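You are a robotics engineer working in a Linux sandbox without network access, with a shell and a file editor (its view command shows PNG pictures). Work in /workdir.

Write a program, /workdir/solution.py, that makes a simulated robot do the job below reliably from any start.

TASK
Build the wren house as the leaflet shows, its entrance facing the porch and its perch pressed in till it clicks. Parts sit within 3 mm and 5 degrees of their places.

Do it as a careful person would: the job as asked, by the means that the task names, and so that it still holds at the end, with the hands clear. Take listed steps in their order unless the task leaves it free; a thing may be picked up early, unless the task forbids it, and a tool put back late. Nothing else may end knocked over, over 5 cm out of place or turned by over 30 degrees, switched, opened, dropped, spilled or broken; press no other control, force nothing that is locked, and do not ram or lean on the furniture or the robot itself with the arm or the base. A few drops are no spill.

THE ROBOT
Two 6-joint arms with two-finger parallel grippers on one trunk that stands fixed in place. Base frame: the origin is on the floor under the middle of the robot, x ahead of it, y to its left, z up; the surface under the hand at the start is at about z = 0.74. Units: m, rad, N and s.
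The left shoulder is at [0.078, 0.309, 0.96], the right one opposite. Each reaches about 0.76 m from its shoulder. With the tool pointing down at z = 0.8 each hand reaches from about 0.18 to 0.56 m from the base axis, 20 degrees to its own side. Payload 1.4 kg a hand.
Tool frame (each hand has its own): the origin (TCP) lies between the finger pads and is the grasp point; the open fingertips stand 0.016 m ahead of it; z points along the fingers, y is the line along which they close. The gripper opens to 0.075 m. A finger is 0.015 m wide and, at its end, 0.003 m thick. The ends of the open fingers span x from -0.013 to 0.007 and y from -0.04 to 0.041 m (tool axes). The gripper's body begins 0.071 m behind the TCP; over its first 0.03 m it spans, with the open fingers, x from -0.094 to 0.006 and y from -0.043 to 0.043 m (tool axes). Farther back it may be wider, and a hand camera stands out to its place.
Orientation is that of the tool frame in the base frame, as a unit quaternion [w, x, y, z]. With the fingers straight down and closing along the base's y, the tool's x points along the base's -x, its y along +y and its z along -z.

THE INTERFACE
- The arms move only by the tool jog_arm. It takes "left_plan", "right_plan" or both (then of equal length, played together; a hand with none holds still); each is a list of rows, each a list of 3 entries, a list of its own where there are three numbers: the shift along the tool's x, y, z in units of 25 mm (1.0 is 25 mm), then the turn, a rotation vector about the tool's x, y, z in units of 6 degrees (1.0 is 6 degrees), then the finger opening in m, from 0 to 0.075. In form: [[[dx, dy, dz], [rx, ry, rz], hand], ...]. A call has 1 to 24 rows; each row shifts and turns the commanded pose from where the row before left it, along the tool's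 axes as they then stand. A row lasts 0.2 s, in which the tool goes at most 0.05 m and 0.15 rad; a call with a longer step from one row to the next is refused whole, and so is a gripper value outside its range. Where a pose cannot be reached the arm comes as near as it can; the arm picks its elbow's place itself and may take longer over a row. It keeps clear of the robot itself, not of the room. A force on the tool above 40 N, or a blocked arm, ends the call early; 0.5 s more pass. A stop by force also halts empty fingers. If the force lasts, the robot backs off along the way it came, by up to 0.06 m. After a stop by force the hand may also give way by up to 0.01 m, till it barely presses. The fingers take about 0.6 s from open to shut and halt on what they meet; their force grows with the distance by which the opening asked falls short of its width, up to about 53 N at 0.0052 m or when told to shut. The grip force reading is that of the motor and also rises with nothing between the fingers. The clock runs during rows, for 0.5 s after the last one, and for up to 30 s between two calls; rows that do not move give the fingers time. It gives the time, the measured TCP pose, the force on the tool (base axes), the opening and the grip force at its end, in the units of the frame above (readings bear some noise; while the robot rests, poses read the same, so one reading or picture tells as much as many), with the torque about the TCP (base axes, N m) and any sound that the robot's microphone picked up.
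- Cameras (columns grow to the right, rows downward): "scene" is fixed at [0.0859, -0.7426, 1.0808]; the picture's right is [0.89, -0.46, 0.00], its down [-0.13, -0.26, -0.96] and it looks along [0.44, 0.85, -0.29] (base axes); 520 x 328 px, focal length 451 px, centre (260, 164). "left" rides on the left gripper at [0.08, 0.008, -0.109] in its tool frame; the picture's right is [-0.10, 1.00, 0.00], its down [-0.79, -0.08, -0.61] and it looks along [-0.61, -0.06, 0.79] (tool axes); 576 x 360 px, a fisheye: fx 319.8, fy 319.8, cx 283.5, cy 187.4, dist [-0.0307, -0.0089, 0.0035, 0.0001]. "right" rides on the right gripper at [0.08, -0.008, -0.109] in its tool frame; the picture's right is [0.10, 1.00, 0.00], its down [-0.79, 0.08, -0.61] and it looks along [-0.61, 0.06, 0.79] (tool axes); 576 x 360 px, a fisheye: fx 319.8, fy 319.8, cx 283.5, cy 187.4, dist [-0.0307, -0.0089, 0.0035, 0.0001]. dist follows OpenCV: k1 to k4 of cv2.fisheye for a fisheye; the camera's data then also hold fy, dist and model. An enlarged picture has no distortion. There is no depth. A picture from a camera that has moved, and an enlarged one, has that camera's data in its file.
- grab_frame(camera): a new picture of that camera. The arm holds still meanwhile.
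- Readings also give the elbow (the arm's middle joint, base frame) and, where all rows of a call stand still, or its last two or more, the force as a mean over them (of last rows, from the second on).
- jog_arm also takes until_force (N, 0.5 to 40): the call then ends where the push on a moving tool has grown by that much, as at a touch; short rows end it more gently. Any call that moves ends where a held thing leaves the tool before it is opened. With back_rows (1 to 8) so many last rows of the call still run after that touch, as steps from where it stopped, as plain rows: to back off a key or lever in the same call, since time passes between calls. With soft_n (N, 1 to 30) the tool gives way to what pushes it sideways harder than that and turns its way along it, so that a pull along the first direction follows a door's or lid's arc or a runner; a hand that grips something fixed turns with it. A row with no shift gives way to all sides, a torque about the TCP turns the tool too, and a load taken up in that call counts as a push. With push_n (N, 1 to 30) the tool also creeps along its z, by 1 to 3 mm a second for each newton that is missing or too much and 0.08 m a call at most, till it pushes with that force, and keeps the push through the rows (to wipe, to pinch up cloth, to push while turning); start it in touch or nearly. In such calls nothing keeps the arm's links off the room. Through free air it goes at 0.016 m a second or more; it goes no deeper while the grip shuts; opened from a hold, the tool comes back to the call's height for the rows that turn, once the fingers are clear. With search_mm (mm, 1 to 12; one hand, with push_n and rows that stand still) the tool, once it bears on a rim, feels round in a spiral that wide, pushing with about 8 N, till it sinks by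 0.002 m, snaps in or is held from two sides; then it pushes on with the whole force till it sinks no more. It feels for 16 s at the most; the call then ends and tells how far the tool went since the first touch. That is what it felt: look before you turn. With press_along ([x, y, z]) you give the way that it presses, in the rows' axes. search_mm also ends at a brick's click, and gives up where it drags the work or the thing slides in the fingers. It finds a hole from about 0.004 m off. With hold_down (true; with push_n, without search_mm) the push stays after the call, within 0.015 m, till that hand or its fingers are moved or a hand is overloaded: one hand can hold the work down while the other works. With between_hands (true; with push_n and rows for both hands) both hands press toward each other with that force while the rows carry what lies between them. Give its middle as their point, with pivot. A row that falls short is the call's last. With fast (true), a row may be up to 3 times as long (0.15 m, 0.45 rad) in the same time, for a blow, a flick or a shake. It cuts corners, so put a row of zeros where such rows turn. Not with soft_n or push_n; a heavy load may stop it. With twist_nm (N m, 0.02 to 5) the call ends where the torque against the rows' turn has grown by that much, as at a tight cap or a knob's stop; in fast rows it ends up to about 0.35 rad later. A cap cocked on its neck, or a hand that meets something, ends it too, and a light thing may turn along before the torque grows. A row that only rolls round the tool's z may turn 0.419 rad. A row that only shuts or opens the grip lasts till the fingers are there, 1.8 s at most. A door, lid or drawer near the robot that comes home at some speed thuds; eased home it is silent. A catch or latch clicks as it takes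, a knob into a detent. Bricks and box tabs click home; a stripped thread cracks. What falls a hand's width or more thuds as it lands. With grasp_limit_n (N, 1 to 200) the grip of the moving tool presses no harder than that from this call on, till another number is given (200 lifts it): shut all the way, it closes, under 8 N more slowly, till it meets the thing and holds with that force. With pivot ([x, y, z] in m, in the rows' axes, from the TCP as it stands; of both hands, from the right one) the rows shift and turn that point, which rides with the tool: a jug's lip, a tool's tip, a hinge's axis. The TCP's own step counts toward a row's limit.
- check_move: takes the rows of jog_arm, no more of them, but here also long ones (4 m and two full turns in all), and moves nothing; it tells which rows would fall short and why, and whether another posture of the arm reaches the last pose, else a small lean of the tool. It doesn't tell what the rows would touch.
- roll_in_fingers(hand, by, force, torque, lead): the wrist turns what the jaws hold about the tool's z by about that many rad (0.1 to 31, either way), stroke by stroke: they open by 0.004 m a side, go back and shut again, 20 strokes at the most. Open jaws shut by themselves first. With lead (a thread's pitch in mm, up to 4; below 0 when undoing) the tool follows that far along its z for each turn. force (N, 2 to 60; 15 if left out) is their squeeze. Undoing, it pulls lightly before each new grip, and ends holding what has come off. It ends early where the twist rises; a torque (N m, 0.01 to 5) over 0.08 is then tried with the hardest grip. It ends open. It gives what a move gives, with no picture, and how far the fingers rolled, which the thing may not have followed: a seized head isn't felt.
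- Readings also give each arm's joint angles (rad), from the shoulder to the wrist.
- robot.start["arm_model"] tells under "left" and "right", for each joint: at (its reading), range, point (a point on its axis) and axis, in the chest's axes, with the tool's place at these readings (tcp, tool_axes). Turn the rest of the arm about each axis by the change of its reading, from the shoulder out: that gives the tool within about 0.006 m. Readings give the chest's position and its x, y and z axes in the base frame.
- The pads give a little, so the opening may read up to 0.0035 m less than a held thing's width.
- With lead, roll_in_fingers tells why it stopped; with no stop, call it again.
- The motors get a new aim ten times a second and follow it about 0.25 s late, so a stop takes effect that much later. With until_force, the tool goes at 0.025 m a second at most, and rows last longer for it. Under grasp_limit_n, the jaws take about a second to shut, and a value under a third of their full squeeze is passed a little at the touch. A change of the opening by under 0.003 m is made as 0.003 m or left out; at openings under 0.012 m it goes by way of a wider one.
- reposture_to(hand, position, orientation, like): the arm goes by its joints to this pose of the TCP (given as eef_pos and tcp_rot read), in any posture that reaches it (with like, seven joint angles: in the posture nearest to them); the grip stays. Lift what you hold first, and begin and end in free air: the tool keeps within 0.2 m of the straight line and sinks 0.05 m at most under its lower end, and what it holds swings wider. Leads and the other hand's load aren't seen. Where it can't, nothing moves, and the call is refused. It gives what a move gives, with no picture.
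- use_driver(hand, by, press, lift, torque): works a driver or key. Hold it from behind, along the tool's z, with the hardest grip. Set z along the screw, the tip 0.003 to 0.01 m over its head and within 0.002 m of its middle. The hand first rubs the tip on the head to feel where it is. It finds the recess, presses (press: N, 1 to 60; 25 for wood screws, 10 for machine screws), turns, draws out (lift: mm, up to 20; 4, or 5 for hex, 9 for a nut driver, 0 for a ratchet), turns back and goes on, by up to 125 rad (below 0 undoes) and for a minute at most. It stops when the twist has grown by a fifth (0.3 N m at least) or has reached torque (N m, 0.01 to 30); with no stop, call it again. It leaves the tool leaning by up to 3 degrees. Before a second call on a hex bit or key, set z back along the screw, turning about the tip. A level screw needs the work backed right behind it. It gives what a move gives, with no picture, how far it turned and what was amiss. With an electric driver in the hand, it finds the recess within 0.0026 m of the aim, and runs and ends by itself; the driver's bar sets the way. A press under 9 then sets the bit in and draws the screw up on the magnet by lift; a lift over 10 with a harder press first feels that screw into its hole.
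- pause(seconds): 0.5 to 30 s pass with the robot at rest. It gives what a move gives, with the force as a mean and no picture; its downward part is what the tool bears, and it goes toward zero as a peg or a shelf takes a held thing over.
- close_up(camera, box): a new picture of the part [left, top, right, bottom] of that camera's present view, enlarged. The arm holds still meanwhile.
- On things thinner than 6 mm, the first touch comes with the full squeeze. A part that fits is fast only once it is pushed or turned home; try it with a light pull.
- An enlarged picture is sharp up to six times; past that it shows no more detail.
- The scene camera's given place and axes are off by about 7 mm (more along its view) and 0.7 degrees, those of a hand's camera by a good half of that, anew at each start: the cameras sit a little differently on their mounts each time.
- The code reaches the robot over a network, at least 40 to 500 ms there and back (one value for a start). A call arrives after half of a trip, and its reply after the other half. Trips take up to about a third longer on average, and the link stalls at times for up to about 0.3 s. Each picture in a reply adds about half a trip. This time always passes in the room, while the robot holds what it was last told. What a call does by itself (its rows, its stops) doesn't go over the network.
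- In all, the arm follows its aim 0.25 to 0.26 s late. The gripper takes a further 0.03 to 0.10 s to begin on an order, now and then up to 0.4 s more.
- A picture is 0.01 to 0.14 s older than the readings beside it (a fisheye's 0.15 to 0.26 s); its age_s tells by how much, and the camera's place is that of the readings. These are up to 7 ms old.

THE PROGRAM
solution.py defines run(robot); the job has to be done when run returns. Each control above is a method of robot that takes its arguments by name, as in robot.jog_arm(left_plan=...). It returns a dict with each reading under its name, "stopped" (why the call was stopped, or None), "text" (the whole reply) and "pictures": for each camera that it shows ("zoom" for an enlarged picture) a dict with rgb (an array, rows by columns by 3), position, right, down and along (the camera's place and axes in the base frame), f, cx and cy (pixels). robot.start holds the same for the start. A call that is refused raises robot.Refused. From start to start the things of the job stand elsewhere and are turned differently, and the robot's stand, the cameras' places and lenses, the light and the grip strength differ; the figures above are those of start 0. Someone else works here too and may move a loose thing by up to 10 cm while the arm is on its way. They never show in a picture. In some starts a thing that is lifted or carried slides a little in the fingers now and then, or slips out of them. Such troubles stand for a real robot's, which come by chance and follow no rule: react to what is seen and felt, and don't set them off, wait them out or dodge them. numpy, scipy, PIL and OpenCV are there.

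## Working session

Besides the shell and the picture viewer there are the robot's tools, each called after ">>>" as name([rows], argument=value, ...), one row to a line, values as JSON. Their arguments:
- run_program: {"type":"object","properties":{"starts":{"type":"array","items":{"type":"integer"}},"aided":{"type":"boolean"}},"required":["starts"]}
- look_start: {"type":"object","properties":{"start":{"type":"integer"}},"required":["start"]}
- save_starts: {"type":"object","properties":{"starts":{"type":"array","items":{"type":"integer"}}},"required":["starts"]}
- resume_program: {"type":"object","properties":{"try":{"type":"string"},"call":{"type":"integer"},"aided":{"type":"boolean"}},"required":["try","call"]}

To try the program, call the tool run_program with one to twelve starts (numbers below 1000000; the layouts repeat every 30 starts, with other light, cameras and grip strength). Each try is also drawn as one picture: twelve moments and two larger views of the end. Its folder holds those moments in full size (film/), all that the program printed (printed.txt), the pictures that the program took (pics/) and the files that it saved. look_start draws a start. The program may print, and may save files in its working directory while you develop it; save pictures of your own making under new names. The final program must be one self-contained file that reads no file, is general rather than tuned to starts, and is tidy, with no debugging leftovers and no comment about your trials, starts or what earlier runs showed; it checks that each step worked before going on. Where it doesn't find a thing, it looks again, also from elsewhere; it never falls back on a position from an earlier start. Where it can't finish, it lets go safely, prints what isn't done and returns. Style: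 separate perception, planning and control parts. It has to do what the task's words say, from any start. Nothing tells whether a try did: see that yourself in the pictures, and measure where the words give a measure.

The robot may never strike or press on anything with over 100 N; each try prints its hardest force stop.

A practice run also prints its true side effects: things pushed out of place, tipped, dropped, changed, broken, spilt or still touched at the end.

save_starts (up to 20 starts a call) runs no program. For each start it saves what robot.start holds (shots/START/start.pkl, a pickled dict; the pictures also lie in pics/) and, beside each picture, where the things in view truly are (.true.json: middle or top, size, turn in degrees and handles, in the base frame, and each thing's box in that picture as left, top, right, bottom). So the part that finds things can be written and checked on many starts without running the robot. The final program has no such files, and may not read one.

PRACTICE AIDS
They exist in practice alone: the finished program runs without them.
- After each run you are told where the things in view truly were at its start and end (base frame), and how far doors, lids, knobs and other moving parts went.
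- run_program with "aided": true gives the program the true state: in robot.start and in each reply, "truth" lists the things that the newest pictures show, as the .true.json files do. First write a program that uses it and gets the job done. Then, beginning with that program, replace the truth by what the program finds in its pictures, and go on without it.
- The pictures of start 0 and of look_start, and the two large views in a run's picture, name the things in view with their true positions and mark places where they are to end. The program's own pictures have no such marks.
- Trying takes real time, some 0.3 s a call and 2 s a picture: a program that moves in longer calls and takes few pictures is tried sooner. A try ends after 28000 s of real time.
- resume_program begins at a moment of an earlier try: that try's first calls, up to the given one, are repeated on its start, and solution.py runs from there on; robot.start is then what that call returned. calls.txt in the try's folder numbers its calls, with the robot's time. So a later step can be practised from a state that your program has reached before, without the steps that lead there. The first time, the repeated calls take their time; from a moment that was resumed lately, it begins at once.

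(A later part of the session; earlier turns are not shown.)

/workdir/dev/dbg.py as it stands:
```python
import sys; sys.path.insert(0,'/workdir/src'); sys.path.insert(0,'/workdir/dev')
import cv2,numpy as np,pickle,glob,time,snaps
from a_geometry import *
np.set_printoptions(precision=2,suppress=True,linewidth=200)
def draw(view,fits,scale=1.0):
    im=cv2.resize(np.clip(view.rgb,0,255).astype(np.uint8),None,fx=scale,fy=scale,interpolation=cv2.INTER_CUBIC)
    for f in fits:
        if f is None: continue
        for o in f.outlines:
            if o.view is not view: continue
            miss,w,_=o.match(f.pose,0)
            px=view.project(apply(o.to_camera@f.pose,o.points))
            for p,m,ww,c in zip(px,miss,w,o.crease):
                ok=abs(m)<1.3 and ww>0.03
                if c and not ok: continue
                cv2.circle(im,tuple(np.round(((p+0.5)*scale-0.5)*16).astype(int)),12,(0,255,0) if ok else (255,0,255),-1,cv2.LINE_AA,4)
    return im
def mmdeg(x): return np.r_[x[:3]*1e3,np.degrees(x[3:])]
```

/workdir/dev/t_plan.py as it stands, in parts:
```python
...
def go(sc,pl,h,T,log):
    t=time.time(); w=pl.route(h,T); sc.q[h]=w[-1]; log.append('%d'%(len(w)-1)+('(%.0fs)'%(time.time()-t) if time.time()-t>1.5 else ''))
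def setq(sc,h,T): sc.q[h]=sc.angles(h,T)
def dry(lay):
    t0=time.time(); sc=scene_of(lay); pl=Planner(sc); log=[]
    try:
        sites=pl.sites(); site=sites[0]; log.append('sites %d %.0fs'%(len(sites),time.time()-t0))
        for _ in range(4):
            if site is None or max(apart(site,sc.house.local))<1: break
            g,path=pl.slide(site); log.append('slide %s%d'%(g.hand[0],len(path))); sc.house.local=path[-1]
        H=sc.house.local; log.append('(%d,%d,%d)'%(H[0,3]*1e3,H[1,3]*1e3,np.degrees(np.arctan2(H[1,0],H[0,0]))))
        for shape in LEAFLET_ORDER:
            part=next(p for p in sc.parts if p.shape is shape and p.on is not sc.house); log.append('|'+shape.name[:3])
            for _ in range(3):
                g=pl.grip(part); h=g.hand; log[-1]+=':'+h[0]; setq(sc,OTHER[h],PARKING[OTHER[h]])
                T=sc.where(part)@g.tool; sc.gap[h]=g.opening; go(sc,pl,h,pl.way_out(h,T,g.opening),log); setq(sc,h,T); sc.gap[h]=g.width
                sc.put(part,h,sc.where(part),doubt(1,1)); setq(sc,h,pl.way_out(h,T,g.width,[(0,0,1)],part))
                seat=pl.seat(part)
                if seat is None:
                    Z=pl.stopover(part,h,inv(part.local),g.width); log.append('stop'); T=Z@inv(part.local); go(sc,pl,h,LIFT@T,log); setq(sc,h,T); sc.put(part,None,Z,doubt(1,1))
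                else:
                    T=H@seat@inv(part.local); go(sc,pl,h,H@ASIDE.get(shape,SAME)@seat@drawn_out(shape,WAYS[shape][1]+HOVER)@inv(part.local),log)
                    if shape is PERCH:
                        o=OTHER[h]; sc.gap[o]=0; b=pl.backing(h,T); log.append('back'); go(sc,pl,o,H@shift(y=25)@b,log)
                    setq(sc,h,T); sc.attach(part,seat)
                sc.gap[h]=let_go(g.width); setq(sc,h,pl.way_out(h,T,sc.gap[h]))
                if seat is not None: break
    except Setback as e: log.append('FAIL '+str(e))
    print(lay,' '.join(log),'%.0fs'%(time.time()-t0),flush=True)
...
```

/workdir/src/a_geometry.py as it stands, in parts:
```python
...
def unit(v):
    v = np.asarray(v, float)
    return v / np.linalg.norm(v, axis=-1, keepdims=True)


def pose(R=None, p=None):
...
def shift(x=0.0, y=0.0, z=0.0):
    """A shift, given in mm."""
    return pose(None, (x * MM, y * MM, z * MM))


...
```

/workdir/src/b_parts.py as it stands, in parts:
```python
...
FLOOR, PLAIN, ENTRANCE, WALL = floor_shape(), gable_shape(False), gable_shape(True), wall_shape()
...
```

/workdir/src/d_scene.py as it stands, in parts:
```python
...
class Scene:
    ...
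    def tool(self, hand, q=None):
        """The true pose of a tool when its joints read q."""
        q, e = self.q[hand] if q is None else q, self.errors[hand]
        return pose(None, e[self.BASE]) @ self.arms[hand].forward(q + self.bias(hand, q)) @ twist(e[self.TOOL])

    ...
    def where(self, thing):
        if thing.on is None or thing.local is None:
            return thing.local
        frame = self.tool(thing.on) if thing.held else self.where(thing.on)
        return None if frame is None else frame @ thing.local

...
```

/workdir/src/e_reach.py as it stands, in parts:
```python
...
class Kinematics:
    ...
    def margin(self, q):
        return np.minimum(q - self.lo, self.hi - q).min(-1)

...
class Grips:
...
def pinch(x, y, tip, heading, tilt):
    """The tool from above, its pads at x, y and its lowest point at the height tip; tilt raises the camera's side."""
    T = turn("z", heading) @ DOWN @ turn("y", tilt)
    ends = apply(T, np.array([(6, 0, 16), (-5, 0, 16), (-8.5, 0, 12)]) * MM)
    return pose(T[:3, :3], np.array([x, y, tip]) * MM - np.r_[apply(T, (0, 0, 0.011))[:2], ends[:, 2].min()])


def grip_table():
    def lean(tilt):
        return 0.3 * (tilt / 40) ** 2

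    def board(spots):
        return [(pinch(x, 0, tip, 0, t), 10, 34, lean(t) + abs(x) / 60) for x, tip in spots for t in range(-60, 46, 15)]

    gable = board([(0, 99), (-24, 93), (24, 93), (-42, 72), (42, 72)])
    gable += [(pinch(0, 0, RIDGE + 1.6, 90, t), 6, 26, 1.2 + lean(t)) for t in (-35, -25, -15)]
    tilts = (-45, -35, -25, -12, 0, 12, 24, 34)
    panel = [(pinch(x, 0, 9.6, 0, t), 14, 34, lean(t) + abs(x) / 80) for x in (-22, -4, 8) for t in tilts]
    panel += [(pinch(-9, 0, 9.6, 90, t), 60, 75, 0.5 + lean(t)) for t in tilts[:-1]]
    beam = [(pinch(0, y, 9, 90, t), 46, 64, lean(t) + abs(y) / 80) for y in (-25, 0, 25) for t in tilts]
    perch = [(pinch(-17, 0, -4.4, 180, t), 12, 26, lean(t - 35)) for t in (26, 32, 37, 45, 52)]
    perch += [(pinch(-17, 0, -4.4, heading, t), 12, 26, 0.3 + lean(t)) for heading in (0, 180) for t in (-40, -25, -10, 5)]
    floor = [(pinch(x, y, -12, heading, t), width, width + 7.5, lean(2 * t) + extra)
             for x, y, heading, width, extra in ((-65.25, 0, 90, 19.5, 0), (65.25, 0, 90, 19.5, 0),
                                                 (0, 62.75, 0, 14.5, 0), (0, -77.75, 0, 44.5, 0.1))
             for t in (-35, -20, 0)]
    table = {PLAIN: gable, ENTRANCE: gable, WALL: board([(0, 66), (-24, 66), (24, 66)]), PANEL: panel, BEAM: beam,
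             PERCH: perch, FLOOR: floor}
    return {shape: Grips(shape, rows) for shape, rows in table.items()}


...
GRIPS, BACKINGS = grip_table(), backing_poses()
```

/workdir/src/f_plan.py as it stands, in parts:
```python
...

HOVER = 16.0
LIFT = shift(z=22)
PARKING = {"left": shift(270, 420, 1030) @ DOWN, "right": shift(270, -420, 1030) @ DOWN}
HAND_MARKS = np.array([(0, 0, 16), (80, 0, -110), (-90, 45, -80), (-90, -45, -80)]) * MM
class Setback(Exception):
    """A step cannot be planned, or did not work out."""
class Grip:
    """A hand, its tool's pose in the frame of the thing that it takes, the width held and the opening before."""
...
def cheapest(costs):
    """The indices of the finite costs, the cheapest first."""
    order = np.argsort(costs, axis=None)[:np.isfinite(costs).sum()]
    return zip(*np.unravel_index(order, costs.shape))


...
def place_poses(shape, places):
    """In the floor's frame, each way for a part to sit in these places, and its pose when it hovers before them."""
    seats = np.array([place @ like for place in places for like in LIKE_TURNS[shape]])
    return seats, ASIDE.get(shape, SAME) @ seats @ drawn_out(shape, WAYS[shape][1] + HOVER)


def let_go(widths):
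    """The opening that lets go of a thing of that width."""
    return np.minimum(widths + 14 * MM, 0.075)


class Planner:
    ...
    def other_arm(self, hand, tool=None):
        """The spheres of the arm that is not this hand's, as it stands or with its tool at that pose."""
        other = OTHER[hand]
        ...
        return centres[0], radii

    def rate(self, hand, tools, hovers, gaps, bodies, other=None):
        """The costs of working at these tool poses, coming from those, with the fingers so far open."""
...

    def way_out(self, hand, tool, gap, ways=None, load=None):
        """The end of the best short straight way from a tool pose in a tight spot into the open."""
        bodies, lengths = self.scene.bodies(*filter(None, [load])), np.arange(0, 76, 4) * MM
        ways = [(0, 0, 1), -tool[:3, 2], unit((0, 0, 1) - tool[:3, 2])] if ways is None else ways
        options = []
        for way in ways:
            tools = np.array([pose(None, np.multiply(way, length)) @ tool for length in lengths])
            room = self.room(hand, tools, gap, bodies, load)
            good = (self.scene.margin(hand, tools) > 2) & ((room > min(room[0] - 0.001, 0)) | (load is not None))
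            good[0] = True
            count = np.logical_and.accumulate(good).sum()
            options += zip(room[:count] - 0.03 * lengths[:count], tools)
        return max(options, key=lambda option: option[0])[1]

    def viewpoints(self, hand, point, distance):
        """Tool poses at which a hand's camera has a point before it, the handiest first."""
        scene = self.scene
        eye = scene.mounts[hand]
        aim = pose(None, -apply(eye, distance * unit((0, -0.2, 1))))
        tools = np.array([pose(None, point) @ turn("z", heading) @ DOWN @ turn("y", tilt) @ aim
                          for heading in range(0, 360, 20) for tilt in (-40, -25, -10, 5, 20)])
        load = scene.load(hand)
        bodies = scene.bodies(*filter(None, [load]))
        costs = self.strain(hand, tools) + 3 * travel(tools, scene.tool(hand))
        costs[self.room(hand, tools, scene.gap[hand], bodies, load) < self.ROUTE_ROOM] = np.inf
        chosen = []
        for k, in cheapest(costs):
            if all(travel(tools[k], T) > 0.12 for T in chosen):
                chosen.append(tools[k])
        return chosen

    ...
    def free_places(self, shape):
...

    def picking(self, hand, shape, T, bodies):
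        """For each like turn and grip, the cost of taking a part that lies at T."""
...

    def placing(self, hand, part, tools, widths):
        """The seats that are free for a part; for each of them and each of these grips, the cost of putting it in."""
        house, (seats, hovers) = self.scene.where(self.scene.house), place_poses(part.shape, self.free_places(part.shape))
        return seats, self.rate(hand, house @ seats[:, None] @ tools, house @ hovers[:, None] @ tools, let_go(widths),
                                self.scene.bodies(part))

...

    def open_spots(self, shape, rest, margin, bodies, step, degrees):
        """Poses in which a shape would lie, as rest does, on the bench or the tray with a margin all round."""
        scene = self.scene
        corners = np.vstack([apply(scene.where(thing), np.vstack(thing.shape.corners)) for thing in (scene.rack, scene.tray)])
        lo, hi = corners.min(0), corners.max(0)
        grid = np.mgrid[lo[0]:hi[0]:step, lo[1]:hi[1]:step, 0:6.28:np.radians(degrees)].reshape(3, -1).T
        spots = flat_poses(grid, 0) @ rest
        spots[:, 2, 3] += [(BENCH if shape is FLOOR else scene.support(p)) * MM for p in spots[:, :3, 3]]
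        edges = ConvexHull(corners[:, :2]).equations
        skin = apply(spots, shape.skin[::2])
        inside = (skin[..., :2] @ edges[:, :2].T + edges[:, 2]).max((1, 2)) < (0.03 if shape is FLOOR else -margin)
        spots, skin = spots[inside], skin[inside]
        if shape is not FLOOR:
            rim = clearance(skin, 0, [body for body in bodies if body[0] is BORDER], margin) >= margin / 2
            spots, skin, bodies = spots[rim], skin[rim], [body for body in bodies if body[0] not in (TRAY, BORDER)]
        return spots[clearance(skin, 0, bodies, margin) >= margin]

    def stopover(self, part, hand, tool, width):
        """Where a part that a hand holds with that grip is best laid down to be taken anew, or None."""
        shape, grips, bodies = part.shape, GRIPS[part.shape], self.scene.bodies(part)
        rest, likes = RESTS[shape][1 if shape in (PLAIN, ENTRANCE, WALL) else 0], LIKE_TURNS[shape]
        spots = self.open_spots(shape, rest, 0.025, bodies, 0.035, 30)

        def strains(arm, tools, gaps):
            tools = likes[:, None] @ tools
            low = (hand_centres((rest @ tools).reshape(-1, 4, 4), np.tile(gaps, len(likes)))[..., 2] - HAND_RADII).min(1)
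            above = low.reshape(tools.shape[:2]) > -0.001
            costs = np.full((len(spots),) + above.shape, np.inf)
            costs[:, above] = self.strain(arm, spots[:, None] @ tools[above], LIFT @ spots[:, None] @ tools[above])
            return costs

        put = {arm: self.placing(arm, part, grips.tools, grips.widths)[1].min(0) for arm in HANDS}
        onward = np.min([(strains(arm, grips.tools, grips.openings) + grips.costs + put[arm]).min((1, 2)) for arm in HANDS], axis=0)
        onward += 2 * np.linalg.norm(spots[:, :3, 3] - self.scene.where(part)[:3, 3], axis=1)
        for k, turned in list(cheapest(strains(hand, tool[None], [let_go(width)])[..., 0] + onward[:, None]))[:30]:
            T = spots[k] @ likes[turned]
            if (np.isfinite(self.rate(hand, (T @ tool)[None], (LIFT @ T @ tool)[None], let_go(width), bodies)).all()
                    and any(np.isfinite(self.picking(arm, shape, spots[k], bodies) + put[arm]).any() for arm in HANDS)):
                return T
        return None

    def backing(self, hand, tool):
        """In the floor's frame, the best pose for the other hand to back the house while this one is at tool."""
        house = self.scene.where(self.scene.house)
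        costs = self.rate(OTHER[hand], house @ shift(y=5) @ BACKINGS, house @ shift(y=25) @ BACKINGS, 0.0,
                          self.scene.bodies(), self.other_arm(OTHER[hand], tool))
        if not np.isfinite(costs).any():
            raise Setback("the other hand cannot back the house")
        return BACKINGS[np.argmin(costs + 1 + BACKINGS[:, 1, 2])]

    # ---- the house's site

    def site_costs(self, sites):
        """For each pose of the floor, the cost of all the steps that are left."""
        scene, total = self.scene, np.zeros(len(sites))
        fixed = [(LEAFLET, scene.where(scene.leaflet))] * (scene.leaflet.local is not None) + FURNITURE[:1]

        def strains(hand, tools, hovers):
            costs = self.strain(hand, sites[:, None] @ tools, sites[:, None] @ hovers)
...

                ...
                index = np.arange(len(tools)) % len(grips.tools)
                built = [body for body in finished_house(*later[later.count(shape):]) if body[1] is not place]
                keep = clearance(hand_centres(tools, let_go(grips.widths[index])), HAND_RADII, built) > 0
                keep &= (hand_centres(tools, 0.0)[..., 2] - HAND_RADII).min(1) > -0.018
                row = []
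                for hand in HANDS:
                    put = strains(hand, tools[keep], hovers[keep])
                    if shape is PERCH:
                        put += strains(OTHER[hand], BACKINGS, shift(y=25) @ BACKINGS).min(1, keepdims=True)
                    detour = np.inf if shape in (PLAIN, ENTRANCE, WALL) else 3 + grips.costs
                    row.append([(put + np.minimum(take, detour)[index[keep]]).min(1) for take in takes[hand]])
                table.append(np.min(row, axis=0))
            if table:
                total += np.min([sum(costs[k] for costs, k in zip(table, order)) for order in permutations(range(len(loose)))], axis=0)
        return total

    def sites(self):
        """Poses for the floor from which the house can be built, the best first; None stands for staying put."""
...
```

```bash
cd /workdir/src; python - <<'E'
s=open('f_plan.py').read()
a=s.index("    def way_out("); b=s.index("    def viewpoints(")
s=s[:a]+'''    def way_out(self, hand, tool, gap, ways=None, load=None):
        """The end of the best short straight way from a tool pose in a tight spot into the open, and the room there."""
        bodies, lengths = self.scene.bodies(*filter(None, [load])), np.arange(0, 81, 4) * MM
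        if ways is None:
            up, level = np.array([0, 0, 1.0]), np.cross(tool[:3, 1], (0, 0, 1))
            ways = [up, -tool[:3, 2], unit(up - tool[:3, 2]), unit(up + 2 * level), unit(up - 2 * level)]
        options = []
        for k, way in enumerate(ways):
            tools = np.array([pose(None, np.multiply(way, length)) @ tool for length in lengths])
            room = self.room(hand, tools, gap, bodies, load)
            good = (self.scene.margin(hand, tools) > 2) & ((room > min(room[0] - 0.001, 0)) | (load is not None))
            if load is None:
                room = np.minimum(room, self.room(hand, tools, 0.0, bodies))
            count = 1 + np.logical_and.accumulate(good[1:]).sum()
            options += zip((room - 0.03 * lengths - 0.0007 * k)[:count], tools, room)
        return max(options, key=lambda option: option[0])[1:]

'''+s[b:]
a=s.index("    def placing("); b=s.index("    def open_spots(")
s=s[:a]+'''    def placing(self, hand, part, places, tools, widths):
        """For each seat in these places and each of these grips, the cost of putting a part in."""
        house, (seats, hovers) = self.scene.where(self.scene.house), place_poses(part.shape, places)
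        return self.rate(hand, house @ seats[:, None] @ tools, house @ hovers[:, None] @ tools, let_go(widths),
                         self.scene.bodies(part))

    def place_costs(self, part, place):
        """For each hand and grip, the cost of putting a part into a place."""
        grips = GRIPS[part.shape]
        return np.array([self.placing(hand, part, [place], grips.tools, grips.widths).min(0) for hand in HANDS])

    def seat(self, part, place):
        """The best seat in a place for a part as it is held, in the floor's frame, or None."""
        costs = self.placing(part.on, part, [place], inv(part.local)[None], self.scene.gap[part.on])
        return place_poses(part.shape, [place])[0][np.argmin(costs)] if np.isfinite(costs).any() else None

    def errand(self, shape):
        """The loose part of that shape to take next, its place, and a grip: one that can put it in, if there is
        one, else one that can lay it down for such a grip."""
        scene, grips, places = self.scene, GRIPS[shape], self.free_places(shape)
        loose = [part for part in scene.parts if part.shape is shape and part.on is not scene.house and part.local is not None]
        takes = [np.array([self.picking(hand, shape, scene.where(part), scene.bodies(part)) for hand in HANDS]) for part in loose]
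        puts = [self.place_costs(loose[0], place) for place in places]
        table = np.array([[min((take + put[:, None]).min(), take.min() + put.min() + DETOUR, 99) for put in puts] for take in takes])
        order = min(permutations(range(len(places)), len(loose)), key=lambda order: table[range(len(loose)), order].sum())
        k = np.argmin(table[range(len(loose)), order])
        part, place, take, put = loose[k], places[order[k]], takes[k], puts[order[k]]
        for direct, costs in ((True, take + put[:, None]), (False, take)):
            for arm, turned, index in list(cheapest(costs))[:25]:
                grip = Grip(HANDS[arm], shape, turned, index)
                if (self.way_out(grip.hand, scene.where(part) @ grip.tool, grip.opening)[1] > 0.005
                        and (direct or self.stopover(part, put, grip.hand, grips.tools[index], grip.width) is not None)):
                    return part, place, grip
        raise Setback(f"no grip on the {shape.name} leads to its place")

'''+s[b:]
s=s.replace('''    def stopover(self, part, hand, tool, width):
        """Where a part that a hand holds with that grip is best laid down to be taken anew, or None."""''','''    def stopover(self, part, put, hand, tool, width):
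        """Where a part that a hand holds so is best laid down to be taken anew, given its place_costs; or None."""''')
s=s.replace('''        put = {arm: self.placing(arm, part, grips.tools, grips.widths)[1].min(0) for arm in HANDS}
''','''        put = dict(zip(HANDS, put))
''')
s=s.replace('''HOVER = 16.0
''','''HOVER = 16.0
DETOUR = 4.0
''')
s=s.replace('''                        put += strains(OTHER[hand], BACKINGS, shift(y=25) @ BACKINGS).min(1, keepdims=True)
                    detour = np.inf if shape in (PLAIN, ENTRANCE, WALL) else 3 + grips.costs
''','''                        rows = np.isfinite(put).any(1)
                        put[rows] += self.backing_costs(hand, sites[rows, None], scene.bodies(scene.house, *gone)).min(1, keepdims=True)
                    detour = np.inf if shape in (PLAIN, ENTRANCE, WALL) else DETOUR + grips.costs
''')
a=s.index("    def backing("); b=s.index("    # ---- the house's site")
s=s[:a]+'''    def backing_costs(self, hand, house, bodies, other=None):
        tools, hovers = (house @ shift(y=back) @ BACKINGS for back in (5, 25))
        return self.rate(OTHER[hand], tools, hovers, 0.0, bodies, other) + 1 + BACKINGS[:, 1, 2]

    def backing(self, hand, tool):
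        """In the floor's frame, the best pose for the other hand to back the house while this one is at tool."""
        costs = self.backing_costs(hand, self.scene.where(self.scene.house), self.scene.bodies(), self.other_arm(OTHER[hand], tool))
        if not np.isfinite(costs).any():
            raise Setback("the other hand cannot back the house")
        return BACKINGS[np.argmin(costs)]

'''+s[b:]
open('f_plan.py','w').write(s)
s=open('e_reach.py').read()
s=s.replace('''    perch += [(pinch(-17, 0, -4.4, heading, t), 12, 26, 0.3 + lean(t)) for heading in (0, 180) for t in (-40, -25, -10, 5)]
''','''    perch += [(pinch(x, 0, -4.4, heading, t), 12, opening, extra + lean(t)) for heading in (0, 180) for t in (-40, -20, 0)
              for x, opening, extra in ((-17, 26, 0.3), (-7, 20, 0.8), (-29, 20, 0.8))]
    perch += [(pinch(-13.5, 0, -4.4, heading, t), 45, 56, 1 + lean(t)) for heading in (90, -90) for t in (-35, -20, 0)]
''')
open('e_reach.py','w').write(s)
s=open('../dev/t_plan.py').read()
s=s.replace("part=next(p for p in sc.parts if p.shape is shape and p.on is not sc.house); log.append","log.append")
s=s.replace("g=pl.grip(part);","part,place,g=pl.errand(shape);").replace("pl.way_out(h,T,g.opening)","pl.way_out(h,T,g.opening)[0]").replace("[(0,0,1)],part))","[(0,0,1)],part)[0])").replace("pl.way_out(h,T,sc.gap[h])","pl.way_out(h,T,sc.gap[h])[0]")
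s=s.replace("pl.seat(part)","pl.seat(part,place)").replace("pl.stopover(part,h,","pl.stopover(part,pl.place_costs(part,place),h,")
open('../dev/t_plan.py','w').write(s)
E
cd ../dev; cat > allplan.sh <<'E'
export OMP_NUM_THREADS=1 OPENBLAS_NUM_THREADS=1
timeout 550 python t_plan.py $(seq 0 14) > /tmp/p1.txt 2>&1 &
timeout 550 python t_plan.py $(seq 15 29) > /tmp/p2.txt 2>&1; wait; cat /tmp/p1.txt /tmp/p2.txt
E
bash allplan.sh
```

```text
77
0 sites 202 2s slide l31 (357,97,-180) |pla:l 1 2 |wal:l 2 1 |wal:l 1 1 |ent:l 1 1 |roo:r 1 2 |roo:l 1 2 |rid:r 1 2 |per:r 2 stop 1:l 2 4(5s) back 1 10s
1 sites 161 2s slide r36 (296,4,-15) |pla:l 1 1 |wal:l 1 4(3s) |wal:l 2 4(2s) |ent:l 2 3(4s) |roo:r 1 3(3s) |roo:r 2 2 |rid:r 2 2 |per:r 2 2 back 1 15s
2 sites 227 2s (360,69,31) |pla:l 1 1 |wal:l 1 3 |wal:l 2 2 |ent:l 1 3(3s) |roo:r 1 2 |roo:l 2 3(3s) |rid:l 2 2 |per:r 1 1 back 1 11s
3 sites 51 1s slide l22 (416,36,149) |pla:l 1 2 |wal:l 1 1 |wal:l 1 1 |ent:l 2 1 |roo:r 1 3(2s) |roo:r 2 1 |rid:r 1 2 |per:r 2 stop 2:l 3(2s) 4(6s) back 1 14s
4 sites 135 1s slide l8 (376,79,165) |pla:l 1 1 |wal:l 2 2 |wal:l 1 2 |ent:l 1 2 |roo:r 1 3 |roo:r 3 2 |rid:l 2 2 |per:r 1 stop 2:l 2 4(5s) back 1 11s
5 sites 144 1s slide l28 (317,152,45) |pla:l 1 2 |wal:l 1 3 |wal:l 2 3(2s) |ent:l 1 3(2s) |roo:l 2 3 |roo:r 1 2 |rid:l 2 2 |per:r 1 2 back 1 10s
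6 sites 52 1s slide l15 (410,114,29) |pla:l 1 2 |wal:l 1 3 |wal:l 2 2 |ent:l 1 3(3s) |roo:r 1 2 |roo:l 2 3 |rid:l 3 3 |per:r 1 stop 1:r 2 2 back 1 11s
7 sites 217 2s slide l7 (373,101,45) |pla:l 1 1 |wal:l 2 3(2s) |wal:l 2 3(4s) |ent:l 2 3(2s) |roo:r 1 2 |roo:l 2 3 |rid:l 2 2 |per:l 2 stop 1:r 1 4 back 2 15s
8 sites 158 2s slide r48 (348,-13,15) |pla:l 1 1 |wal:l 1 3 |wal:l 2 2 |ent:l 1 2(3s) |roo:r 1 2 |roo:r 3 2 |rid:r 2 2 |per:r 2 1 back 2 10s
9 sites 161 1s slide l19 (303,-41,0) |pla:l 1 2 |wal:l 1 3(2s) |wal:l 2 4(2s) |ent:l 2 3(3s) |roo:r 1 3 |roo:r 2 2 |rid:r 2 2 |per:r 2 stop 1:r 2 2 back 1 12s
10 sites 142 1s (455,209,26) |pla:l 1 2 |wal:l 1 3 |wal:l 2 4 |ent:l 1 3(3s) |roo:l 2 2 |roo:r 1 2 |rid:l 2 3 |per:r 1 stop 1:r 1 3 back 1 10s
11 sites 249 2s slide l22 (355,-3,-15) |pla:l 1 2 |wal:l 1 3(2s) |wal:l 2 4(2s) |ent:l 2 3(3s) |roo:r 1 2 |roo:r 2 2 |rid:r 2 2 |per:r 2 1 back 1 12s
12 sites 70 1s slide l8 (389,-11,-15) |pla:l 2 2 |wal:l 2 3 |wal:l 2 4(2s) |ent:l 2 4(4s) |roo:r 1 2 |roo:r 2 2 |rid:r 2 2 |per:r 2 2 back 1 12s
13 sites 232 2s slide l11 (379,83,45) |pla:l 1 1 |wal:l 1 3(4s) |wal:l 2 3 |ent:l 1 3(2s) |roo:r 1 2 |roo:l 2 4(2s) |rid:l 3 2 |per:r 1 2 back 2 13s
14 sites 222 2s slide l46 (388,89,44) |pla:l 1 1 |wal:l 1 3(2s) |wal:l 2 3 |ent:l 1 2 |roo:r 1 2 |roo:l 2 3 |rid:l 2 2 |per:r 1 2 back 2 9s
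77
15 sites 280 2s slide l12 (388,111,45) |pla:l 1 3 |wal:l 1 3(2s) |wal:l 2 3 |ent:l 1 3(2s) |roo:r 1 2 |roo:l 1 3 |rid:l 2 2 |per:r 1 stop 1:r 1 2 back 1 11s
16 sites 241 2s slide l15 (417,154,59) |pla:l 1 1 |wal:l 1 4(2s) |wal:l 2 3 |ent:l 1 2(3s) |roo:r 1 2 |roo:l 1 3 |rid:l 2 2 |per:r 1 stop 1:r 2 3 back 3 12s
17 sites 127 1s slide l7 (360,106,59) |pla:l 1 3 |wal:l 1 3 |wal:l 1 3(2s) |ent:l 1 3 |roo:r 1 2 |roo:l 1 4(3s) |rid:l 2 2 |per:r 1 1 back 2 11s
18 sites 150 2s slide r25 (362,-30,0) |pla:l 1 1 |wal:l 1 3(2s) |wal:l 2 2 |ent:l 2 3(3s) |roo:r 1 2 |roo:r 2 2 |rid:r 2 2 |per:r 2 stop 1:r 2 2 back 1 11s
19 sites 209 2s (392,100,37) |pla:l 1 1 |wal:l 1 3(4s) |wal:l 2 4(2s) |ent:l 1 3(2s) |roo:r 1 2 |roo:l 2 3 |rid:l 2 2 |per:r 1 2 back 1 12s
20 sites 187 2s (302,4,147) |pla:l 1 2 |wal:l 1 2 |wal:l 1 2 |ent:l 1 2 |roo:r 1 3(2s) |roo:r 2 1 |rid:r 2 2 |per:r 2 stop 1:l 1 2(4s) back 1 10s
21 sites 184 2s slide l21 (377,123,30) |pla:l 1 3 |wal:l 2 3(3s) |wal:l 2 4 |ent:l 1 4(3s) |roo:r 1 2 |roo:l 2 3 |rid:l 2 2 |per:r 1 3 back 1 13s
22 sites 91 1s (438,181,19) |pla:l 1 2 |wal:l 1 3 |wal:l 2 3 |ent:l 1 3(4s) |roo:r 1 2 |roo:l 2 3 |rid:l 2 3 |per:r 1 2 back 1 10s
23 sites 195 2s slide l17 (385,100,45) |pla:l 1 1 |wal:l 1 3(3s) |wal:l 2 3 |ent:l 1 2 |roo:r 1 2 |roo:l 2 4 |rid:l 2 2 |per:r 1 2 back 1 10s
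24 sites 142 2s slide l23 (357,32,149) |pla:l 1 2 |wal:l 1 2 |wal:l 1 1 |ent:l 1 1 |roo:r 1 3(2s) |roo:r 2 1 |rid:r 1 2 |per:r 2 stop 1:l 1 3(6s) back 1 12s
25 sites 238 2s slide l24 (292,130,180) |pla:l 1 1 |wal:l 1 1 |wal:l 1 1 |ent:l 1 1 |roo:r 1 2 |roo:l 1 2 |rid:l 2 2 |per:r 1 stop 1:l 1 3(2s) back 1 7s
26 sites 298 2s (336,105,36) |pla:l 1 1 |wal:l 1 3 |wal:l 2 3(5s) |ent:l 2 3 |roo:r 1 2 |roo:l 2 3 |rid:r 1 3 |per:r 2 stop 1:r 2 2 back 2 12s
27 sites 161 2s slide r13 (359,-14,14) |pla:l 1 2 |wal:l 2 3(5s) |wal:l 2 4(3s) |ent:l 1 4(3s) |roo:r 1 2 |roo:r 2 2 |rid:r 2 2 |per:r 2 stop 1:r 2 2 back 2 15s
28 sites 290 2s slide l31 (390,139,119) |pla:l 1 1 |wal:l 1 1 |wal:l 1 2 |ent:l 1 1 |roo:l 2 3 |roo:r 1 1 |rid:r 2 3 |per:r 2 stop 1:l 2 3(5s) back 3 10s
29 sites 186 2s slide l15 (325,-26,0) |pla:l 2 2 |wal:l 1 3(2s) |wal:l 2 2 |ent:l 2 3(3s) |roo:r 1 3 |roo:r 2 2 |rid:r 2 2 |per:r 2 1 back 1 11s
```

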